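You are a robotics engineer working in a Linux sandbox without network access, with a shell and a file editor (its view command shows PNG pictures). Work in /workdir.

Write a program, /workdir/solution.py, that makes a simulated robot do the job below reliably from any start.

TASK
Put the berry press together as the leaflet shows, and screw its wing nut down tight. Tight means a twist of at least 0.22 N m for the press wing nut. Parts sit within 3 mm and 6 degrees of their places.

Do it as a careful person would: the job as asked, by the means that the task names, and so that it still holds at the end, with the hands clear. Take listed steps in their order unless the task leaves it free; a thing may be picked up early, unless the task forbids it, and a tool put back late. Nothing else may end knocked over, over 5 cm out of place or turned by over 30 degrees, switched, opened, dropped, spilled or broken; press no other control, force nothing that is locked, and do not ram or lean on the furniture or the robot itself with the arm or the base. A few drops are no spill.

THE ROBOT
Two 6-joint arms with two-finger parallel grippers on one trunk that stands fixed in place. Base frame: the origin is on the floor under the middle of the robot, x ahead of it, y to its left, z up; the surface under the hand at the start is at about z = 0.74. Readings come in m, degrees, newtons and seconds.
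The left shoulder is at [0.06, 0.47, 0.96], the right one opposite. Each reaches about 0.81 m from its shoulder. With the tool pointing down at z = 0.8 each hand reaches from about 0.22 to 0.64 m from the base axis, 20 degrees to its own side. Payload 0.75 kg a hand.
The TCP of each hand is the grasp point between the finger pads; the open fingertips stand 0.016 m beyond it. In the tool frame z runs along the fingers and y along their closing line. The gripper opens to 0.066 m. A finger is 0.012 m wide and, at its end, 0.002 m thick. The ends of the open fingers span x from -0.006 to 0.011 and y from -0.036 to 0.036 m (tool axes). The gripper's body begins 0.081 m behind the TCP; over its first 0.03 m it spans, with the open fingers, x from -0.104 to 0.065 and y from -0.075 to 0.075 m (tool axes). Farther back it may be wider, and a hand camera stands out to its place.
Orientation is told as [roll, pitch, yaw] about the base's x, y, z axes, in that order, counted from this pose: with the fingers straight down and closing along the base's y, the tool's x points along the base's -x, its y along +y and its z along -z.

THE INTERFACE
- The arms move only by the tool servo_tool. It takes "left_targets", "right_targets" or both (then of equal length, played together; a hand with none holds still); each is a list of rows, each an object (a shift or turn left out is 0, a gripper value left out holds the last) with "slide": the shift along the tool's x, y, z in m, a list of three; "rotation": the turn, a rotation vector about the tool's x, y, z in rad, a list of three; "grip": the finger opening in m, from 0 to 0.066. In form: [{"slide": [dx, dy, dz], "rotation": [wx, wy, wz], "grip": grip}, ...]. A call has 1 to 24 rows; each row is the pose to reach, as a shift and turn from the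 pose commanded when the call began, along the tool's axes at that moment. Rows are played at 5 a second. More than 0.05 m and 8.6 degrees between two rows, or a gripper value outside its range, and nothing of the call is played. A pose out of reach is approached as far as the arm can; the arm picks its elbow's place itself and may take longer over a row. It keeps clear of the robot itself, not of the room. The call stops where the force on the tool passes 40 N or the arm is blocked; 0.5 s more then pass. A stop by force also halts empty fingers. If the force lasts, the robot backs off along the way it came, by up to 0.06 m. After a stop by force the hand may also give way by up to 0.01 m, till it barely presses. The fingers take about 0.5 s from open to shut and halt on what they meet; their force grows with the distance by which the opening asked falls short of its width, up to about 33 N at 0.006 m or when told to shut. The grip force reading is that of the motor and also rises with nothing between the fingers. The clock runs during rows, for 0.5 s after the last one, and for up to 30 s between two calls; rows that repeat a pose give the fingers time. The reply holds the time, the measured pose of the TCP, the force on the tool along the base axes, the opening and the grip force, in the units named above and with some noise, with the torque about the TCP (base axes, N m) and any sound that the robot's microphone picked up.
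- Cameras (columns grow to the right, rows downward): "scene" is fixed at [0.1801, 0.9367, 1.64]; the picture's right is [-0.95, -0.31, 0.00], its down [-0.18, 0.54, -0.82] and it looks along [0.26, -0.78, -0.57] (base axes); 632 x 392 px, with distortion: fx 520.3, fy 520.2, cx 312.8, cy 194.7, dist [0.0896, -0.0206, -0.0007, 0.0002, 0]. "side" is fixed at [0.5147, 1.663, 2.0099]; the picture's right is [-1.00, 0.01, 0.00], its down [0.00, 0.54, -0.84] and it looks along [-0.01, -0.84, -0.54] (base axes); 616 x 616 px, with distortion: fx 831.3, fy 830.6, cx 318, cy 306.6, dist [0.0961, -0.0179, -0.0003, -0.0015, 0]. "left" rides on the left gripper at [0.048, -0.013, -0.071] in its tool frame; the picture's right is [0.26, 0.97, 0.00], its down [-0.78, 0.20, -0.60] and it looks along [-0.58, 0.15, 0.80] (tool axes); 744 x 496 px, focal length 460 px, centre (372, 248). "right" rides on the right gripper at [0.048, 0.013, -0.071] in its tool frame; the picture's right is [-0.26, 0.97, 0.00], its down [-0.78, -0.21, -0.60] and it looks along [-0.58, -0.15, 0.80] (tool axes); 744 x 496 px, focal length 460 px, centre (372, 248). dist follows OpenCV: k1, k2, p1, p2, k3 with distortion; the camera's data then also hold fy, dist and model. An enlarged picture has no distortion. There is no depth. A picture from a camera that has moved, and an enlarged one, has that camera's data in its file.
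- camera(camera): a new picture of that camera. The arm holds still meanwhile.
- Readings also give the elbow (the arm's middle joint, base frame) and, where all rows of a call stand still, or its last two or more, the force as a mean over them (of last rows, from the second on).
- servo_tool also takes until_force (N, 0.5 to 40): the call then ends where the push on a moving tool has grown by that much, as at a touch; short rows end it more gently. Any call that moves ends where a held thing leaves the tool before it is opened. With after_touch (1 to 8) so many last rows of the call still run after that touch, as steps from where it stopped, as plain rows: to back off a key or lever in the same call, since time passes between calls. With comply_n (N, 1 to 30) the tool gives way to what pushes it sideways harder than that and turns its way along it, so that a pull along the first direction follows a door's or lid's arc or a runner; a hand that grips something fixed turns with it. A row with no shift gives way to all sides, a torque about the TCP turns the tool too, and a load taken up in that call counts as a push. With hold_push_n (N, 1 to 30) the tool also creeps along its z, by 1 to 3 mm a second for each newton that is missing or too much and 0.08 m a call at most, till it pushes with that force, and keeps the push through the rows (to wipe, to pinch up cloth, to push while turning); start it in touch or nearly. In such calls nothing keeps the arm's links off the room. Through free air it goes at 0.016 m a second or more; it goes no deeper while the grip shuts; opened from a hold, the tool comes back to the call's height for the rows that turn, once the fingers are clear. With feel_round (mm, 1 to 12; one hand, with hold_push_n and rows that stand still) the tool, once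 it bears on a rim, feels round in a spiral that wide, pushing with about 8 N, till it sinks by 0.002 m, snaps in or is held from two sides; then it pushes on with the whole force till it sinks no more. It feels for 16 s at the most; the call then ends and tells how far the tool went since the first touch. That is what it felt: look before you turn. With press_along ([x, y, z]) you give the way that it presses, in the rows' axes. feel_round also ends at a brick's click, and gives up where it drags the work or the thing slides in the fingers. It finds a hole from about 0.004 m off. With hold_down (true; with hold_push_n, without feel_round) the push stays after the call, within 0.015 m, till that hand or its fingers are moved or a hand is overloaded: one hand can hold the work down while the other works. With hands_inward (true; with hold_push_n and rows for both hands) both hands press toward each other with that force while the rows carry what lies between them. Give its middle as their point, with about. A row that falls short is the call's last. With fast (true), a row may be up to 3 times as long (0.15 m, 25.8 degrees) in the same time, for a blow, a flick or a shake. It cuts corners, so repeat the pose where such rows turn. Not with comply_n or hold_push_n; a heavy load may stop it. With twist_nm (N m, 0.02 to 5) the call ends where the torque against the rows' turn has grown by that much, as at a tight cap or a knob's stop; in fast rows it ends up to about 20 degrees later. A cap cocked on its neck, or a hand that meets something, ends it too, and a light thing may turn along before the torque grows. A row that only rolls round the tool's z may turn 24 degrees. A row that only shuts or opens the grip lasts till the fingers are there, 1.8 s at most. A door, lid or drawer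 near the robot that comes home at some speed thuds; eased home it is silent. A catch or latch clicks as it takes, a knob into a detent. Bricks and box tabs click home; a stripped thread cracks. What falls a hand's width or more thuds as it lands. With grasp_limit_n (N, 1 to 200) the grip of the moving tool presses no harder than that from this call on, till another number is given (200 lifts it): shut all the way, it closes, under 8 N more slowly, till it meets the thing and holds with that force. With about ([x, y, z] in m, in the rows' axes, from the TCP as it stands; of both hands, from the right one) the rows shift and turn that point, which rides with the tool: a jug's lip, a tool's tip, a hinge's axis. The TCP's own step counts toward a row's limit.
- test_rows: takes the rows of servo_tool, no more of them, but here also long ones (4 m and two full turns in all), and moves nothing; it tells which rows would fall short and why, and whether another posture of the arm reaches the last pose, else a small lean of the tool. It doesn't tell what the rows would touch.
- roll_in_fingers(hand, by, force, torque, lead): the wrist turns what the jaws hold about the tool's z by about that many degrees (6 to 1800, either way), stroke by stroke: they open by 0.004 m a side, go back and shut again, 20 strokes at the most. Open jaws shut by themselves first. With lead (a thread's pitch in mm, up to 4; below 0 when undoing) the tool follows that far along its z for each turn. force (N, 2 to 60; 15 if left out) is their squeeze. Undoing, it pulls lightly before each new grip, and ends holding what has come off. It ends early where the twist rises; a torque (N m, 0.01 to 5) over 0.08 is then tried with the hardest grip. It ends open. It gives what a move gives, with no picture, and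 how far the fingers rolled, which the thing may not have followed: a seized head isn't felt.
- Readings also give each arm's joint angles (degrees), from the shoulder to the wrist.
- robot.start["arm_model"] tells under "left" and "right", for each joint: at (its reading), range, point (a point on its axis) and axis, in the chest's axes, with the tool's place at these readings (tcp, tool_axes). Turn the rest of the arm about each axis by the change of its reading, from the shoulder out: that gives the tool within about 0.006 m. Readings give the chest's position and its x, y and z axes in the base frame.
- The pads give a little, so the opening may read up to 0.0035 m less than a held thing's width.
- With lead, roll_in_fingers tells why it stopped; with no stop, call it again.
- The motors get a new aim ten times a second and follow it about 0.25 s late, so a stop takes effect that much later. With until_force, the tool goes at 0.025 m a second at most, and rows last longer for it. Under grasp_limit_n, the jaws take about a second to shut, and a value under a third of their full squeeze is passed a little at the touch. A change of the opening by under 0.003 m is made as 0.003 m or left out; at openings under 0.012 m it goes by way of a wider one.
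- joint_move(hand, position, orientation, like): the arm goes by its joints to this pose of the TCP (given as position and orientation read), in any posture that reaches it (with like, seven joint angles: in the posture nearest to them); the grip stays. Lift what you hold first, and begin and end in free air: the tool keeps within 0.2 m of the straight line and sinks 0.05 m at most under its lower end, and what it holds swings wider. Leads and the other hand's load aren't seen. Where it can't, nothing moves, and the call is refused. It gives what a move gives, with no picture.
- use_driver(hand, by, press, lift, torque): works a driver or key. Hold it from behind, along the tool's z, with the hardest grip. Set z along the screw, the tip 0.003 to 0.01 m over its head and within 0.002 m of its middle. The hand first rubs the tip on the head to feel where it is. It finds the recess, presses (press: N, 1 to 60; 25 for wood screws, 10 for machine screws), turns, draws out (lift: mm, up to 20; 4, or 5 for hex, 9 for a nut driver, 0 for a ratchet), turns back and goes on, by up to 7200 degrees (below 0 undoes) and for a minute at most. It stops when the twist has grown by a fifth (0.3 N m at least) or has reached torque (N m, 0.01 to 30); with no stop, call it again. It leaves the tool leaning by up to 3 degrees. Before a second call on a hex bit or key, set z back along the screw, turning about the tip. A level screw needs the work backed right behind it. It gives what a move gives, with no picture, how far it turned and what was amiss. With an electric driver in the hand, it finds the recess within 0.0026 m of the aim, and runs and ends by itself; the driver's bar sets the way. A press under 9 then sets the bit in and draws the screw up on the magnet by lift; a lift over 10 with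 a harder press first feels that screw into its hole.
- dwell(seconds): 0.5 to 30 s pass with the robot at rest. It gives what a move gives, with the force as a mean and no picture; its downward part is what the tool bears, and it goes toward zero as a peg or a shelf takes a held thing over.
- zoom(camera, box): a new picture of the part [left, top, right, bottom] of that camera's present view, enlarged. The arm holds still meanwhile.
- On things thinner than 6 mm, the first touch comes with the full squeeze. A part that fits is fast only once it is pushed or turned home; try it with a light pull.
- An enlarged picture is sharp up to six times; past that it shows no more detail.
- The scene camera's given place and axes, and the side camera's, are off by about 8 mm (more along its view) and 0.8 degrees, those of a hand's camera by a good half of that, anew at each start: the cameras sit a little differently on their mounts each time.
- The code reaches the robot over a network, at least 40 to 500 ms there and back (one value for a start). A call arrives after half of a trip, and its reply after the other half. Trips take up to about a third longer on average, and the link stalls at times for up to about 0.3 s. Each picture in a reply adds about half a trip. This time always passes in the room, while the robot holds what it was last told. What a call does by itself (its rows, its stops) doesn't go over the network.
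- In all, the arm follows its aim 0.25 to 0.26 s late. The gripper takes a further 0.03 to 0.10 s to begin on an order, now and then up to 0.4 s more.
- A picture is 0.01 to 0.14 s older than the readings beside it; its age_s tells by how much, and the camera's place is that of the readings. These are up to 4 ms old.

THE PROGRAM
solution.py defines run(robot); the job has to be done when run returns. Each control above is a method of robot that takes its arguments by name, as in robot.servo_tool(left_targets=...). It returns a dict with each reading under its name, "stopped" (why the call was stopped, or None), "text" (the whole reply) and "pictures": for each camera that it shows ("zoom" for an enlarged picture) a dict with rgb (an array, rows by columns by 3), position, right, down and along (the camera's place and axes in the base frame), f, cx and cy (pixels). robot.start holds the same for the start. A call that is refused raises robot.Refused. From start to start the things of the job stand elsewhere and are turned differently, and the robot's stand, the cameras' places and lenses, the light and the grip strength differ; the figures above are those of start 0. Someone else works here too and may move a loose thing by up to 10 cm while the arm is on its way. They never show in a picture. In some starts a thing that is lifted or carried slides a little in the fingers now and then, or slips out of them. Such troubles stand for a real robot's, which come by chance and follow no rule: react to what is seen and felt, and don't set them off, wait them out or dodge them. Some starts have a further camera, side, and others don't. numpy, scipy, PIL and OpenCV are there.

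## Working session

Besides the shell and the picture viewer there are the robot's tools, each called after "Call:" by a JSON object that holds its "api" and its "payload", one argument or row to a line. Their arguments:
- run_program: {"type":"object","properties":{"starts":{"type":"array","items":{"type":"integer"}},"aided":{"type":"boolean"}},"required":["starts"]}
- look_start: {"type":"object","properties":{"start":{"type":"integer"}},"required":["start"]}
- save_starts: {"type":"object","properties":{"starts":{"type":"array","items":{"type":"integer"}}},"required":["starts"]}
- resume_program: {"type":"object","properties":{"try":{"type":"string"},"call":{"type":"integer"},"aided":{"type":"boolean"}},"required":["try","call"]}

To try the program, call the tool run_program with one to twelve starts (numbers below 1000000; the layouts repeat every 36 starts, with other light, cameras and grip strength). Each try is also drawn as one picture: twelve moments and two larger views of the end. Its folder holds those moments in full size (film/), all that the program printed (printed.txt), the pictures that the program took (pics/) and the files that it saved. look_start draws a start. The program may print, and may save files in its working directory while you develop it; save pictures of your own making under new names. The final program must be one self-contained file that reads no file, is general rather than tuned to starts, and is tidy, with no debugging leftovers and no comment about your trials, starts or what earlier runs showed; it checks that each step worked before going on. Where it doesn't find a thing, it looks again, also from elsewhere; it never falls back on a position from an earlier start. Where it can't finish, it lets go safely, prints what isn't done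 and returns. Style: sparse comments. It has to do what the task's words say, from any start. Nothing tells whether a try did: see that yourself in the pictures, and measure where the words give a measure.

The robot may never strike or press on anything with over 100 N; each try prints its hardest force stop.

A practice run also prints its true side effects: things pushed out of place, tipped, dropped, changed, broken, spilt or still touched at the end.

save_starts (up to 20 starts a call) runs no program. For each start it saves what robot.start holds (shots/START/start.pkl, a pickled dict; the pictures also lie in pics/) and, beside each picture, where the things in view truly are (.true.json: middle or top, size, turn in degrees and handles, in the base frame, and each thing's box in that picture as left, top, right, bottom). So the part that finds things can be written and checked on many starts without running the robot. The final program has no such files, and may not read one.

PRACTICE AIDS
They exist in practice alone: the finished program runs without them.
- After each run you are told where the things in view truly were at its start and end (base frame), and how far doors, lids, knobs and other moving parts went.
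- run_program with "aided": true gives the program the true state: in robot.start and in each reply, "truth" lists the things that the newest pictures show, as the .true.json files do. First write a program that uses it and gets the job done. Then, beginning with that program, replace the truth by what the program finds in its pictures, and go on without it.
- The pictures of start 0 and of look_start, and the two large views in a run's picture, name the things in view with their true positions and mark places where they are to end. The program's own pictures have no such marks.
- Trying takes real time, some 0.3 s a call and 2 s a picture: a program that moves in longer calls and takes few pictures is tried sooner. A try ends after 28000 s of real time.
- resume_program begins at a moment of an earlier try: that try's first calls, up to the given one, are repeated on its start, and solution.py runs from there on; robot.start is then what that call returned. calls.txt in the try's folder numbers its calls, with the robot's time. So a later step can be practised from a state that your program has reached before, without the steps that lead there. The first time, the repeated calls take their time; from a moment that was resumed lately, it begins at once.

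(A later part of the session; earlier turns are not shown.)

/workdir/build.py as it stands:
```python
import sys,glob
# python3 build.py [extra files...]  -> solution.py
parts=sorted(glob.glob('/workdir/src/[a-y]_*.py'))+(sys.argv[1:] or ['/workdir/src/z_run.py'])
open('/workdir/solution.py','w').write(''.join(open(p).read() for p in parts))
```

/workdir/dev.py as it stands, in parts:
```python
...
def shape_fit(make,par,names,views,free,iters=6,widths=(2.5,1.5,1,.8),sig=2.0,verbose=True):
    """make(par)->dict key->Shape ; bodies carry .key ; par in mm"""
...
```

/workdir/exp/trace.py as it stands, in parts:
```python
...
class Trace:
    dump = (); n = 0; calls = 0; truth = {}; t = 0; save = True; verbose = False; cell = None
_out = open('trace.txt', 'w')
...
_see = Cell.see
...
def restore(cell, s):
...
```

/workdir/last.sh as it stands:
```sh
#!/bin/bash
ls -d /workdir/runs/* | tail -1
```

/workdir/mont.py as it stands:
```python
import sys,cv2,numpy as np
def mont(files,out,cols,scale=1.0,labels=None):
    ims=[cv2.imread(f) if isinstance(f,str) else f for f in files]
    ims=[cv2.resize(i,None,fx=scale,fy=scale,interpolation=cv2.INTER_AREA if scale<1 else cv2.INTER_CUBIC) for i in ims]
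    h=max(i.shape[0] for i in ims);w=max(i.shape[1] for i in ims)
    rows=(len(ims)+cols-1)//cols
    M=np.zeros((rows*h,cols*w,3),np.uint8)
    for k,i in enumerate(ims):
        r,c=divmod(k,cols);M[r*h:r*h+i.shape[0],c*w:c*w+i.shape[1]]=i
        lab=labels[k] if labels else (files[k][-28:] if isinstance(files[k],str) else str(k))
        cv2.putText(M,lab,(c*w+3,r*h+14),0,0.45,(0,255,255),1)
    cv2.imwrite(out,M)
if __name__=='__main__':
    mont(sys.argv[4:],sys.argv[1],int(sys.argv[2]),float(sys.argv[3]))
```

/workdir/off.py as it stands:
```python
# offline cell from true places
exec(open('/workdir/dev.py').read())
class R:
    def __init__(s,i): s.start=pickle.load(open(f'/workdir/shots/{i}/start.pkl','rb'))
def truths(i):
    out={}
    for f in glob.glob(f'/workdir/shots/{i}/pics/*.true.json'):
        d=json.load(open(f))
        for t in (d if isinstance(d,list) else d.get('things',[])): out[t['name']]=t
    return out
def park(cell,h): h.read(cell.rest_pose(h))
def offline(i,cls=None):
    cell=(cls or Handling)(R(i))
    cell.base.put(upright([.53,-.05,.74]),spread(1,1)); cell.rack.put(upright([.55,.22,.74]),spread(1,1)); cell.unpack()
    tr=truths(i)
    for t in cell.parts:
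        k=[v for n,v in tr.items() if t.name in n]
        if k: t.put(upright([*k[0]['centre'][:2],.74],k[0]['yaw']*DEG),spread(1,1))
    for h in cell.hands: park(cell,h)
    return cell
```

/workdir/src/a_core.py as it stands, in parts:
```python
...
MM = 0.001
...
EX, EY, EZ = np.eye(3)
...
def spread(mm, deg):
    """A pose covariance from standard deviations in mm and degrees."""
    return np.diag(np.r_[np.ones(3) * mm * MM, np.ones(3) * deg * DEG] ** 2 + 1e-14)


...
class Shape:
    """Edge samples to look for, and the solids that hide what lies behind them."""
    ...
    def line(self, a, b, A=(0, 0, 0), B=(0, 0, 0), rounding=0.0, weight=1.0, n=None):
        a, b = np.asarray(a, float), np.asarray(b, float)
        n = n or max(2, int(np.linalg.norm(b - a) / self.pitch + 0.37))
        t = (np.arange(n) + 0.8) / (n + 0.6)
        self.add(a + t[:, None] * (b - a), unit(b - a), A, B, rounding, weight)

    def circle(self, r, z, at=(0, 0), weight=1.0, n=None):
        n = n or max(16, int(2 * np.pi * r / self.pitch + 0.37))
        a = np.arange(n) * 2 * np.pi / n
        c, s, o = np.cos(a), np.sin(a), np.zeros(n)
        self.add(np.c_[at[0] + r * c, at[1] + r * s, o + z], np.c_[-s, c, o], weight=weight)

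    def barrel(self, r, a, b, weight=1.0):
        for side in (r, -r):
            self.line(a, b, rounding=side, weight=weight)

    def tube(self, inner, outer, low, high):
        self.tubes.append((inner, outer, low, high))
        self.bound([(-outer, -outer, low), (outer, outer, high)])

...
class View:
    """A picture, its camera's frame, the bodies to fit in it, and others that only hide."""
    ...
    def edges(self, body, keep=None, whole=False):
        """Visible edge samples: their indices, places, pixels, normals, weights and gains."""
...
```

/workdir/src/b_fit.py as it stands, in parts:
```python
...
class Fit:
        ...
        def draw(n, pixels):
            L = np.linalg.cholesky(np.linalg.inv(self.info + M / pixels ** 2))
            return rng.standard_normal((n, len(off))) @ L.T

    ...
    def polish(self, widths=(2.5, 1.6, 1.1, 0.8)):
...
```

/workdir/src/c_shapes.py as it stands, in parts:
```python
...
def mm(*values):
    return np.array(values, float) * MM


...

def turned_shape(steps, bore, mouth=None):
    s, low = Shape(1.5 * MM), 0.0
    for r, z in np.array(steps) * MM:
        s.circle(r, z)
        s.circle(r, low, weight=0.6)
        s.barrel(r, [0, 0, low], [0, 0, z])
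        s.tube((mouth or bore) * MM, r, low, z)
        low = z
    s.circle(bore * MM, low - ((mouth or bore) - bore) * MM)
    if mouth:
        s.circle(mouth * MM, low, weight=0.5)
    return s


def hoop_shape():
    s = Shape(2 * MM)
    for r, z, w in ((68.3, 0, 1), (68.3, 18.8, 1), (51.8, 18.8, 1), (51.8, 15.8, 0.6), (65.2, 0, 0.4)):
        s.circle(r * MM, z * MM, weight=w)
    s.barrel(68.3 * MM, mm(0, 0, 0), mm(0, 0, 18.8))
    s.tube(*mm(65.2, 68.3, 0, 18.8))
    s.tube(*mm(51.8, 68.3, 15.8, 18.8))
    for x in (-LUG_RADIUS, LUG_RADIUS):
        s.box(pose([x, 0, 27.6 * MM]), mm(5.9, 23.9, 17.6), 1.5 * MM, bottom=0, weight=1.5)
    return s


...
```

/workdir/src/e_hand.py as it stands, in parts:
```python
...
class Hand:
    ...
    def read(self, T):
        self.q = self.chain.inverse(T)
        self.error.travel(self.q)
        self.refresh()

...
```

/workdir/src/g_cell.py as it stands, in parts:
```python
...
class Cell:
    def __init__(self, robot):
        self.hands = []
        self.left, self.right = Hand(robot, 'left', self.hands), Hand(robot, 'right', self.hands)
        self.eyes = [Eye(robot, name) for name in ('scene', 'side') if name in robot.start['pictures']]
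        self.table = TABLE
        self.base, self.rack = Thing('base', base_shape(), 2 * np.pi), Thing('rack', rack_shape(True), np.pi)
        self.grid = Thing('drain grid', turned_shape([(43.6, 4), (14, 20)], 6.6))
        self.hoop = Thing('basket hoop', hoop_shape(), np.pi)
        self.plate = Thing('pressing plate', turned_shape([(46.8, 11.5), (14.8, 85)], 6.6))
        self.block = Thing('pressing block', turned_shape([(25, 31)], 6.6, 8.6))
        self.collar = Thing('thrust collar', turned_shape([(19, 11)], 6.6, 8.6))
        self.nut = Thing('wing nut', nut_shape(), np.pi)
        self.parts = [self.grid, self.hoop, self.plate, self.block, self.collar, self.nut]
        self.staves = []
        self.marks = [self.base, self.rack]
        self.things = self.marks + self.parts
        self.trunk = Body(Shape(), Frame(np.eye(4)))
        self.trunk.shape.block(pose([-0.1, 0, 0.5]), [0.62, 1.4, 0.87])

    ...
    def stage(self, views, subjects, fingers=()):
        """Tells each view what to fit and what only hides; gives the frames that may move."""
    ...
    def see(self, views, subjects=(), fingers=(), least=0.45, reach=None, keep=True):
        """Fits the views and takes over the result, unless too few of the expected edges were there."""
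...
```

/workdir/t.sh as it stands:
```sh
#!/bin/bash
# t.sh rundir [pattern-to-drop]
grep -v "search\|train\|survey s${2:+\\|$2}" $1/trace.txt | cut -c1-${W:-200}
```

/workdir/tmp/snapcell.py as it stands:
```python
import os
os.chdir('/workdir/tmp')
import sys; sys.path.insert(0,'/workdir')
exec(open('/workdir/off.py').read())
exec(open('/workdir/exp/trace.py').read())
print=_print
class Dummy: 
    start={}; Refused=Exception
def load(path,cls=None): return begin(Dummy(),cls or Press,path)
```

```bash
cd /workdir; W=170 ./t.sh $(./last.sh) 'see#'; sed -i 's/^WING = False/WING = True/' exp/e10.py; python3 build.py exp/trace.py exp/e10.py
```

```text
[1235 2297s] grip right 0 -> 24.5 32.6 q [ 28.  56.  44.  53.  65. -81.]
[1237 2299s] a 4 yaw 90.8 yaw -89.0  M 0.43 Mz -0.20 w 24.5 [ 0.5 -0.2] Ft [ -4.5 -16.3   5.2] [ 0.4 -0.8  0.3 -0.2 -0.3  0.8]
[1239 2300s] a 8 yaw 86.9 yaw -93.0  M 0.44 Mz -0.11 w 24.5 [ 0.4 -0.2] Ft [ -3.9 -14.3   5.4] [ 0.3 -0.7  0.4 -0.1 -0.3  0.8]
[1241 2302s] a 12 yaw 82.6 yaw -97.0  M 0.42 Mz -0.25 w 24.5 [ 0.6 -0.3] Ft [ -5.2 -11.9   7.1] [ 0.3 -0.7  0.4  0.2 -0.2  0.2]
[1243 2304s] a 16 yaw 79.1 yaw -99.0  M 0.56 Mz -0.21 w 24.5 [ 0.4 -0.5] Ft [ -4.7 -11.1   6.2] [ 0.3 -0.6  0.3  0.  -0.3  0.9]
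[1245 2306s] a 20 yaw 75.5 yaw -101.0 M 0.62 Mz -0.29 w 24.6 [ 0.4 -0.2] Ft [ -5.  -10.7   6.2] [ 0.4 -0.8  0.8 -0.2 -0.9  1.2]
[1247 2307s] a 24 yaw 71.3 yaw -103.0 M 0.68 Mz -0.32 w 24.8 [ 0.3 -0.2] Ft [ -5.5 -10.3   7.6] [ 0.4 -0.6  0.4 -0.6 -0.5  1.4]
[1249 2309s] a 28 yaw 67.3 yaw -103.0 M 0.71 Mz -0.33 w 25.2 [ 0.3 -0.4] Ft [-5.9 -7.9  8.2] [ 0.4 -0.6  0.5 -0.2 -0.6  1.1]
[1251 2311s] a 32 yaw 62.8 yaw -103.0 M 0.43 Mz -0.08 w 25.2 [0.6 0.4] Ft [-6.1 -8.1 11.5] [ 0.3 -0.5  0.3 -0.7 -0.1  1.1]
[1253 2312s] a 36 yaw 58.8 yaw -103.0 M 0.25 Mz -0.23 w 25.1 [1.1 0.6] Ft [-5.8 -5.  10.3] [ 0.2 -0.6  0.3 -0.7  0.1  1.2]
[1255 2314s] a 40 yaw 54.8 yaw -103.0 M 0.24 Mz -0.14 w 24.8 [1.5 1.3] Ft [-6.5 -4.5 13.1] [ 0.2 -0.6  0.4 -0.7  0.3  1.2]
[1257 2316s] a 44 yaw 50.6 yaw -104.0 M 0.40 Mz -0.03 w 24.8 [2.  1.7] Ft [-8.7 -5.1 17. ] [ 0.2 -0.7  0.5 -0.9  0.3  1.1]
[1259 2318s] a 48 yaw 46.7 yaw -108.0 M 0.74 Mz -0.06 w 24.9 [2.1 1.5] Ft [-9.8 -4.7 17.4] [ 0.2 -0.7  0.5 -0.3  0.5  0.8]
[1261 2320s] a 52 yaw 43.2 yaw -111.0 M 0.91 Mz -0.26 w 25.0 [2.6 1.7] Ft [-8.4 -2.8 10.3] [ 0.4 -0.4  0.6 -2.   0.3  2.7]
[1263 2321s] a 56 yaw 39.0 yaw -114.0 M 1.23 Mz -0.29 w 25.3 [2.7 1.3] Ft [-6.5 -2.4  7.9] [0.3 0.  0.2 0.1 0.7 0.7]
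[1265 2323s] a 60 yaw 35.0 yaw -115.0 M 1.16 Mz -0.22 w 27.2 [ 2.8 -0.2] Ft [ 1.2 -4.4 -1.8] [ 0.5  0.6 -0.2 -0.3  0.8  1.1]
[1267 2325s] a 64 yaw 31.0 yaw -116.0 M 1.24 Mz -0.20 w 28.4 [ 3.2 -0.8] Ft [ 1.8 -5.1 -3. ] [ 0.6  0.7 -0.1 -0.8  0.6  1.6]
[1269 2326s] a 68 yaw 27.1 yaw -117.0 M 1.42 Mz -0.26 w 29.8 [ 3.  -1.8] Ft [ 3.8 -7.7 -3.8] [ 0.6  0.9 -0.4  0.1  0.8  0.9]
[1271 2329s] grip right 50 -> 49.8 0.1 q [ 46.  40.  72. -37.  23.  50.]
[1273 2332s] END xyz [  3.   -1.8 189.8] yaw 27.1 tilt 0.7 TRUE [  0.   0. 206.] yaw -117.0 tilt 0; believed [  2.8  -1.8 207.3]
```

Call:
{"api": "resume_program", "payload": {
  "try": "027_start0",
  "call": 1227,
  "aided": true
}}

```text
start 0: the program ran to its end; ended at 2336 s after 51 calls; force stops 0; side effects: none; picture: runs/029_start0/film.png
truly, at the start (base frame, m): press stave middle [0.502, 0.284, 0.803], turned -90.0 degrees; press stave middle [0.502, 0.22, 0.803], turned -90.0 degrees; press stave middle [0.502, 0.156, 0.803], turned -90.0 degrees; press stave middle [0.55, 0.284, 0.803], turned -90.0 degrees; press stave middle [0.55, 0.22, 0.803], turned -90.0 degrees; press stave middle [0.55, 0.156, 0.803], turned -90.0 degrees; press stave middle [0.598, 0.284, 0.803], turned -90.0 degrees; press stave middle [0.598, 0.22, 0.803], turned -90.0 degrees; press stave middle [0.598, 0.156, 0.803], turned -90.0 degrees; drain grid middle [0.641, -0.251, 0.75], turned -78.0 degrees; basket hoop middle [0.449, -0.254, 0.758], turned -88.0 degrees; pressing plate middle [0.497, -0.409, 0.783], turned -74.0 degrees; pressing block middle [0.632, -0.366, 0.756], turned -81.0 degrees; thrust collar middle [0.597, -0.468, 0.745], turned -83.0 degrees; press wing nut middle [0.724, -0.395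, 0.758], turned -124.0 degrees
truly, at the end (base frame, m): press stave middle [0.582, -0.031, 0.835], turned -70.0 degrees; press stave middle [0.558, -0.098, 0.835], turned -150.0 degrees; press stave middle [0.474, -0.05, 0.835], turned -90.0 degrees; press stave middle [0.558, -0.002, 0.835], turned -28.0 degrees; press stave middle [0.521, 0.006, 0.835], turned 10.0 degrees; press stave middle [0.52, -0.105, 0.835], turned 170.0 degrees; press stave middle [0.582, -0.069, 0.835], turned -110.0 degrees; press stave middle [0.487, -0.086, 0.835], turned -49.0 degrees; press stave middle [0.487, -0.014, 0.835], turned -130.0 degrees; basket hoop middle [0.531, -0.05, 0.893], turned 90.0 degrees; pressing plate middle [0.529, -0.05, 0.842], turned 2.0 degrees; pressing block middle [0.531, -0.049, 0.901], turned 12.0 degrees; thrust collar middle [0.53, -0.05, 0.922], turned -31.0 degrees; press wing nut middle [0.53, -0.05, 0.946], turned -116.0 degrees
```

```bash
cd /workdir; W=170 ./t.sh $(./last.sh) 'see#'
```

```text
[1234 2295s] grip right 0 -> 5.2 32.6 q [ 28.  55.  40.  41.  70. -74.]
[1236 2296s] a 4 yaw 91.0 yaw -88.0  M 0.71 Mz -0.14 w 5.1 [ 0.7 -0.2] Ft [ -5.9 -17.4   3.9] [ 0.4 -0.8  0.5 -0.3 -0.4  0.6]
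[1238 2298s] a 8 yaw 86.9 yaw -92.0  M 0.72 Mz -0.11 w 5.2 [ 1. -0.] Ft [ -7.3 -16.1   5.6] [ 0.3 -0.6  0.3 -0.1 -0.   0.6]
[1240 2300s] a 12 yaw 82.7 yaw -96.0  M 0.77 Mz -0.18 w 5.2 [ 1.  -0.3] Ft [ -7.4 -15.3   7. ] [ 0.3 -0.5  0.2  0.   0.1  0.4]
[1242 2302s] a 16 yaw 78.9 yaw -99.0  M 0.80 Mz -0.25 w 5.2 [ 1.2 -0.4] Ft [ -6.8 -13.9   6.7] [ 0.4 -0.5  0.2 -0.2  0.   0.8]
[1244 2303s] a 20 yaw 75.2 yaw -102.0 M 0.87 Mz -0.34 w 5.3 [ 1.7 -0.7] Ft [ -6.3 -11.7   7.1] [ 0.5 -0.9  0.8 -0.  -0.7  0.8]
[1246 2305s] a 24 yaw 71.5 yaw -104.0 M 0.98 Mz -0.47 w 5.7 [ 2.1 -0.8] Ft [ -8.4 -11.6   7.9] [ 0.5 -0.7  0.6  0.  -0.3  1.3]
[1248 2307s] a 28 yaw 67.6 yaw -106.0 M 1.08 Mz -0.53 w 6.2 [ 2.8 -1.1] Ft [ -9.  -12.   10.4] [ 0.6 -0.6  0.2 -0.4  0.2  2. ]
[1250 2308s] a 32 yaw 63.3 yaw -107.0 M 1.09 Mz -0.56 w 7.2 [ 4.1 -1.6] Ft [ -9.7 -10.6  12.6] [ 0.6 -0.7  0.5 -0.   0.1  1.5]
[1252 2310s] a 36 yaw 59.1 yaw -108.0 M 1.13 Mz -0.60 w 8.3 [ 5.  -2.4] Ft [-10.2 -10.8  13.9] [ 0.6 -0.6  0.2  0.3  0.6  1.4]
[1254 2312s] a 40 yaw 55.2 yaw -109.0 M 1.15 Mz -0.61 w 9.2 [ 5.7 -3.6] Ft [-10.9  -8.6  14.1] [ 0.9 -0.6  0.3 -0.2  0.3  1.8]
[1256 2314s] a 44 yaw 51.0 yaw -110.0 M 0.95 Mz -0.59 w 10.3 [ 6.7 -4.3] Ft [-12.2  -7.6  13. ] [ 0.8 -0.7  0.4  0.5  0.3  1.2]
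[1258 2316s] a 48 yaw 47.1 yaw -111.0 M 1.06 Mz -0.66 w 11.2 [ 7.4 -4.8] Ft [-12.8  -6.6  14.2] [ 1.  -0.7  0.4  0.2  0.4  1.7]
[1260 2317s] a 52 yaw 42.9 yaw -112.0 M 1.09 Mz -0.59 w 12.4 [ 8.4 -5.6] Ft [-10.3  -4.8  11.2] [ 1.2 -0.4  0.5  0.1  0.2  1.6]
[1262 2319s] a 56 yaw 38.9 yaw -112.0 M 1.01 Mz -0.52 w 13.6 [ 9.4 -6.3] Ft [-3.1 -4.4  7.7] [ 1.4  0.   0.1 -0.5  0.9  2.1]
[1264 2321s] a 60 yaw 34.3 yaw -113.0 M 0.92 Mz -0.40 w 14.9 [10.3 -7.3] Ft [ 2.4 -7.  -2. ] [ 1.3  0.4 -0.2  0.8  0.9  0.4]
[1266 2323s] a 64 yaw 30.3 yaw -114.0 M 1.11 Mz -0.46 w 15.9 [11.5 -8.2] Ft [ 1.  -5.9 -0.9] [ 1.6  0.5 -0.1  0.2  1.   0.9]
[1268 2324s] a 68 yaw 26.4 yaw -114.0 M 1.25 Mz -0.62 w 16.9 [11.6 -9.7] Ft [-1.  -6.4 -0.1] [ 1.7  0.7 -0.6  0.7  1.3  0.8]
[1270 2326s] a 72 yaw 22.4 yaw -116.0 M 1.13 Mz -0.55 w 17.7 [ 12.  -11.1] Ft [ 3.1 -8.4 -2.6] [ 1.7  0.7 -0.5  0.8  0.9  0.9]
[1272 2328s] a 76 yaw 18.1 yaw -116.0 M 0.91 Mz -0.41 w 18.8 [ 11.6 -13. ] Ft [ 4.  -9.3 -2.6] [ 1.9  0.8 -0.3  0.2  0.3  1.4]
[1274 2330s] a 80 yaw 13.8 yaw -116.0 M 0.97 Mz -0.44 w 19.8 [ 11.7 -14.9] Ft [  6.7 -13.1  -5.1] [ 1.9  1.  -0.7  0.7  0.3  0.7]
[1276 2333s] grip right 50 -> 49.7 0.2 q [ 48.  41.  64. -31.  44.  53.]
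[1278 2336s] END xyz [ 11.7 -14.9 188.9] yaw 13.8 tilt 1.0 TRUE [  0.   0. 206.] yaw -116.0 tilt 0; believed [ 11.5 -14.7 206.4]
```

```bash
cd /workdir
grep "see#13[1-5]" runs/021_start0/trace.txt | cut -c1-220; python3 mont.py tmp/m.png 3 0.8 runs/021_start0/v131_*.jpg runs/021_start0/v135_*.jpg
```

```text
[797 1377s] see#131 watch FAILED >  1.1s
[797 1377s] see#132 watch le/base:0.84(542) le/rack:1.00(3) le/block:0.91(61) ri/rack:0.77(156) ri/block:0.67(194) si/base:0.87(300) si/block:0.59(133) > left(0.1 -0.0 -0.0 | 0.0 -0.0 0.0) right(0.1 0.3 -0.1 | -0.1 -0.1 
[801 1382s] see#133 watch FAILED >  0.9s
[801 1382s] see#134 watch le/base:0.85(542) le/rack:1.00(3) le/block:0.87(60) ri/rack:0.77(149) ri/block:0.65(194) si/base:0.82(338) si/block:0.60(132) > left(0.0 -0.0 -0.0 | 0.0 -0.0 0.0) right(0.1 0.1 -0.0 | -0.0 0.0 0
[826 1414s] see#135 sits le/base:0.86(521) le/rack:1.00(3) le/block:0.87(40) ri/base:0.82(40) ri/rack:0.88(64) ri/block:0.74(160) sc/base:0.95(274) sc/block:0.75(93) > left(-0.0 0.1 -0.0 | 0.0 0.0 -0.0) right(-0.2 -0.0 0
```

View /workdir/tmp/m.png

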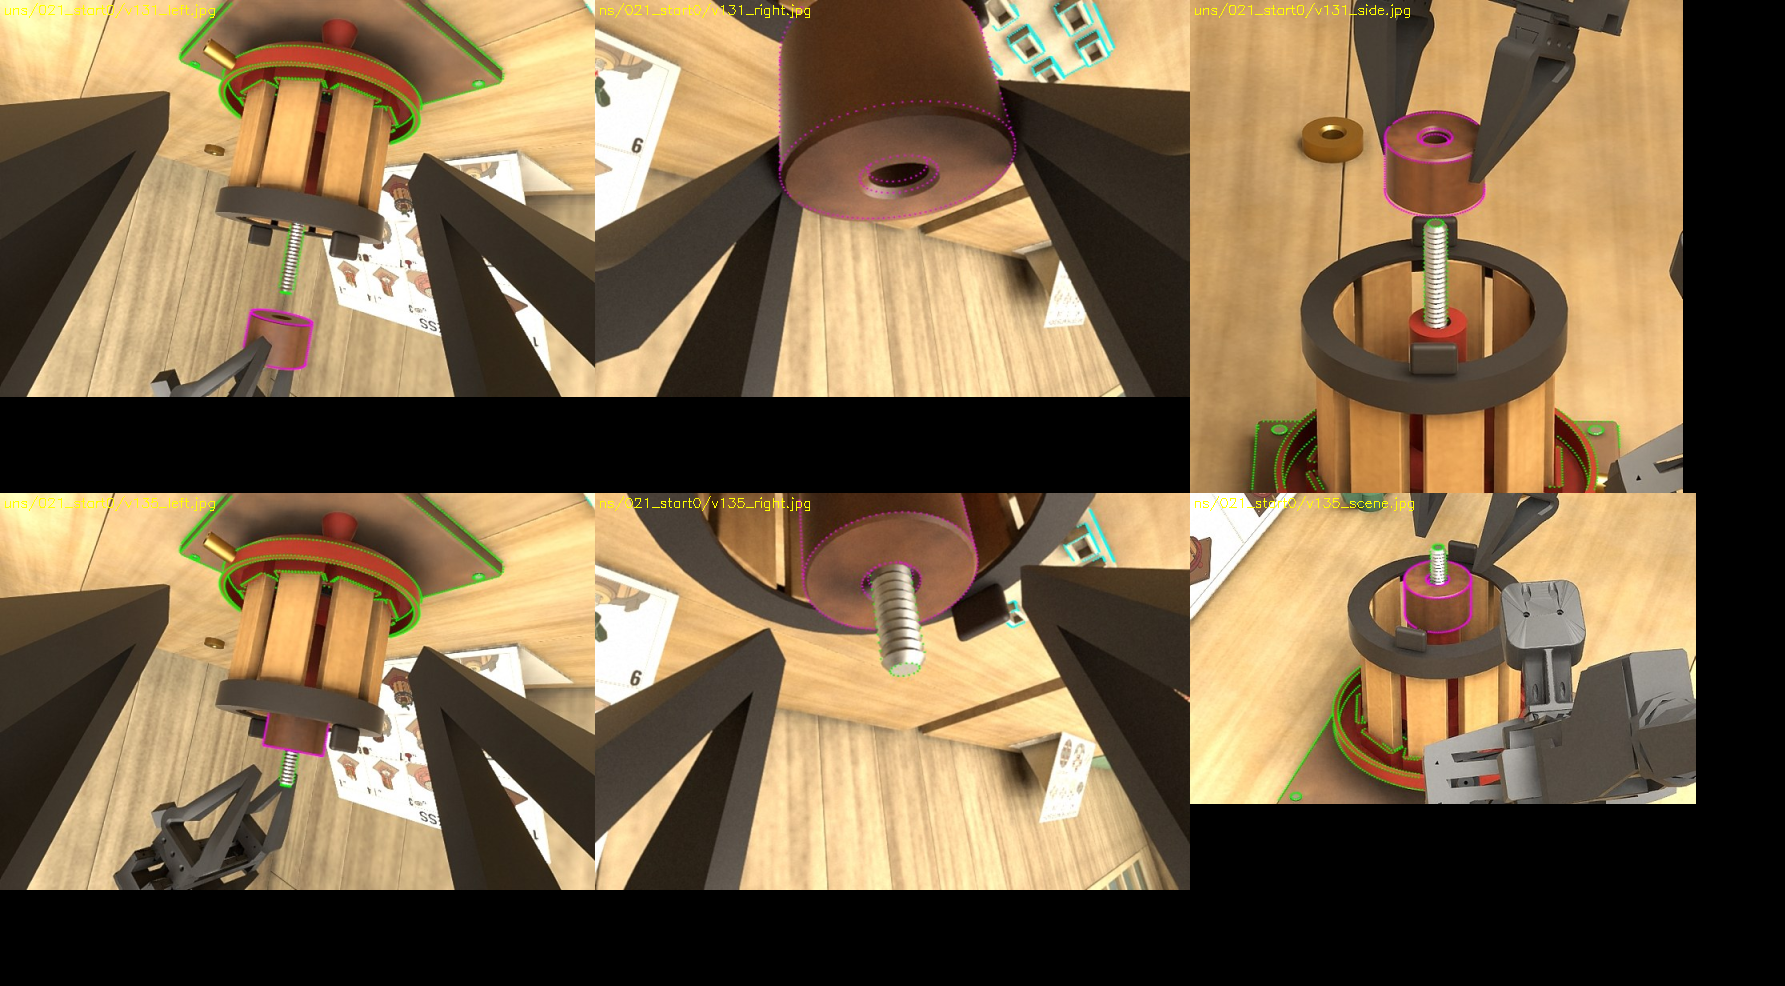

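```bash
cd /workdir && cat >> tmp/snapcell.py <<'EOF'
def load_see(path,cls=None,after=True):
    pre,vs,subs,a,k,post=pickle.load(open(path,'rb'))
    s=(post if after and post else pre)
    start=s['start'] or os.path.join(os.path.dirname(path),'start.pkl')
    spy=Dummy(); spy.start=pickle.load(open(start,'rb'))
    cell=(cls or Press)(spy); restore(cell,s)
    views=[]
    for name,png,f,c in vs:
        o=[x for x in cell.hands+cell.eyes if x.name==name][0]
        v=View(dict(rgb=cv2.imdecode(png,1),f=f,cx=c[0]+.5,cy=c[1]+.5,position=[0,0,0],right=EX,down=EY,along=EZ),getattr(o,'camera',None) or o.frame)
        views.append(v)
    return cell,views,[cell.things[i] for i in subs],a,k
EOF
python3 - <<'EOF'
exec(open('/workdir/tmp/snapcell.py').read())
def make(p):
    s=Shape(1.5*MM); r,h,c,ch=p['r'],p['h'],p['c'],p['ch']
    for rr,z,w in ((r-c,h,1),(r,h-ch,.6),(r-c,0,.6),(r,ch,.6),(p['m'],h,.6),(p['b'],h-p['d'],1),(p['m'],0,.6),(p['b'],p['d'],1)): s.circle(rr*MM,z*MM,weight=w,n=int(rr>12)*70+30)
    s.line(mm(0,0,1),mm(0,0,31),rounding=r*MM,n=20); s.line(mm(0,0,1),mm(0,0,31),rounding=-r*MM,n=20)
    s.tube(*mm(p['m'],r-c,0,h)); s.tube(*mm(p['b'],r,max(ch,0),h-ch)) if 0 else None
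    s.tube(*mm(p['m'],r,ch,h-ch)); s.tube(*mm(p['b'],r,p['d'],h-p['d']))
    return {'b':s}
views=[];free={}
for n in (132,134,135):
    c,vs,subs,a,k=load_see(f'/workdir/runs/021_start0/see{n}.pkl'); subs[0].key='b'; subs[0].cov=spread(1,1)
    free.update(c.stage(vs,subs)); views+=vs
par=dict(r=25,h=32,c=1,ch=1,m=8.6,b=6.6,d=2)
f=shape_fit(make,par,list(par),views,free,sig=.7)
f.polish((1.2,.8)); print([('%.2f'%s,int(n)) for (v,b),(s,n) in f.support.items() if hasattr(b,'key')])
cv2.imwrite('m.png',np.hstack([draw(views[1],1.5,(200,0,550,300)),draw(views[7],1.5,(200,0,550,300))]))
for n in (139,140,141):
    c,vs,subs,a,k=load_see(f'/workdir/runs/021_start0/see{n}.pkl'); subs[0].cov=spread(1,1)
    f=c.see(vs,subs); print(n,[('%.2f'%s,int(n)) for (v,b),(s,n) in f.support.items() if b is subs[0]])
EOF
```

```text
r=24.93(0.03) h=32.12(0.06) c=0.97(0.02) ch=1.01(0.03) m=8.68(0.04) b=6.61(0.04) d=2.02(0.04) rms 0.46 inl 0.78
[('0.92', 89), ('0.92', 224), ('0.91', 172), ('0.91', 84), ('0.92', 225), ('0.91', 172), ('0.69', 48), ('0.82', 196), ('0.77', 122)]Traceback (most recent call last):
  File "<stdin>", line 19, in <module>
  File "<string>", line 48, in see
  File "<string>", line 92, in state
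AttributeError: type object 'Trace' has no attribute 'start_path'
```

View /workdir/tmp/m.png

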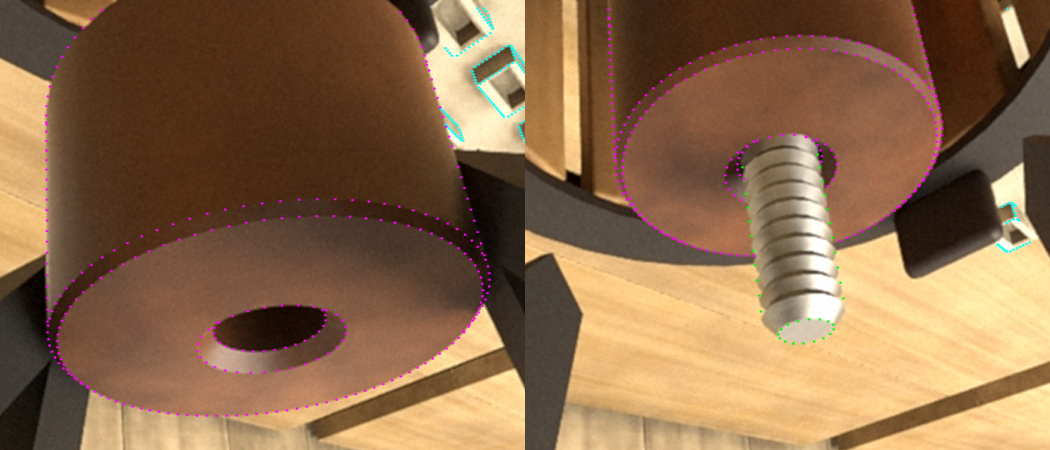

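```bash
cd /workdir && cat > tmp/ed.py <<'EOF'
def sub(p, a, b):
    p='/workdir/'+p; s=open(p).read(); assert s.count(a)==1, (p, s.count(a), a); open(p,'w').write(s.replace(a,b))
def cut(p, a, b, new):
    p='/workdir/'+p; s=open(p).read(); i=s.index(a); j=s.index(b,i+1) if b else len(s); open(p,'w').write(s[:i]+new+s[j:])
EOF
python3 - <<'EOF'
exec(open('/workdir/tmp/ed.py').read())
cut('src/c_shapes.py','def turned_shape','def hoop_shape','''def turned_shape(steps):
    s, low = Shape(1.5 * MM), 0.0
    for r, z in np.array(steps) * MM:
        s.circle(r, z)
        s.circle(r, low, weight=0.6)
        s.barrel(r, [0, 0, low], [0, 0, z])
        s.tube(6.6 * MM, r, low, z)
        low = z
    s.circle(6.6 * MM, low)
    return s


def ring_shape(r, height, bevel):
    s = Shape(1.5 * MM)
    for radius, inset, w in ((r - bevel, 0, 1), (r, bevel, 0.6 * bevel), (8.65, 0, 0.6), (6.6, 2, 1)):
        for z in (inset, height - inset) if w else ():
            s.circle(radius * MM, z * MM, weight=w)
    s.barrel(r * MM, mm(0, 0, bevel), mm(0, 0, height - bevel))
    for inner, outer, inset in ((8.65, r - bevel, 0), (8.65, r, bevel), (6.6, r, 2)):
        s.tube(*mm(inner, outer, inset, height - inset))
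    return s


''')
sub('src/g_cell.py','turned_shape([(43.6, 4), (14, 20)], 6.6)','turned_shape([(43.6, 4), (14, 20)])')
sub('src/g_cell.py','turned_shape([(46.8, 11.5), (14.8, 85)], 6.6)','turned_shape([(46.8, 11.5), (14.8, 85)])')
sub('src/g_cell.py','turned_shape([(25, 31)], 6.6, 8.6)','ring_shape(24.95, 32, 1)')
sub('src/g_cell.py','turned_shape([(19, 11)], 6.6, 8.6)','ring_shape(19, 11, 0)')
sub('exp/trace.py',"dump = (); n = 0;","start_path = None; dump = (); n = 0;")
EOF
python3 - <<'EOF'
exec(open('/workdir/tmp/snapcell.py').read())
Trace.save=False
for n in (118,119,120,121,125,126,127,131,133,135,139,140,141):
    c,vs,subs,a,k=load_see(f'/workdir/runs/021_start0/see{n}.pkl'); subs[0].cov=spread(1,1)
    f=_see(c,vs,subs); print(n,subs[0].name,f and [('%.2f'%s,int(n)) for (v,b),(s,n) in f.support.items() if b is subs[0]])
EOF
```

```text
118 basket hoop [('0.81', 184), ('0.68', 75), ('0.79', 607)]
119 basket hoop [('0.83', 314), ('0.62', 77), ('0.81', 602)]
120 basket hoop [('0.82', 186), ('0.70', 75), ('0.82', 602)]
121 basket hoop [('0.75', 315), ('0.73', 142), ('0.78', 592)]
125 pressing plate [('0.82', 127), ('0.93', 177), ('0.65', 295)]
126 pressing plate [('0.91', 135), ('0.91', 176), ('0.65', 295)]
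127 pressing plate [('0.81', 6), ('0.97', 94), ('0.89', 84)]
131 pressing block [('0.90', 106), ('0.93', 229), ('0.91', 187)]
133 pressing block [('0.92', 100), ('0.93', 229), ('0.91', 186)]
135 pressing block [('0.68', 49), ('0.84', 202), ('0.78', 132)]
139 thrust collar [('0.83', 57), ('0.92', 135), ('0.93', 108)]
140 thrust collar [('0.82', 57), ('0.90', 135), ('0.96', 106)]
141 thrust collar [('0.89', 21), ('0.93', 93), ('0.70', 52)]
```

```bash
cd /workdir && python3 - <<'EOF'
exec(open('/workdir/tmp/snapcell.py').read())
ims=[]
for n in (126,120):
    c,vs,subs,a,k=load_see(f'/workdir/runs/021_start0/see{n}.pkl'); subs[0].cov=spread(1,1); c.stage(vs,subs)
    for v in (vs[0],vs[2]):
        v.bodies=subs; uv=v.edges(subs[0])[2]; lo=np.maximum(uv.min(0)-15,0); hi=uv.max(0)+15; sc=620/max(hi-lo)
        im=draw(v,sc,(*lo,*hi)); ims.append(np.pad(im,((0,640-im.shape[0]),(0,640-im.shape[1]),(0,0))))
cv2.imwrite('m.png',np.vstack([np.hstack(ims[:2]),np.hstack(ims[2:])]))
EOF
```

```text
(no output)
```

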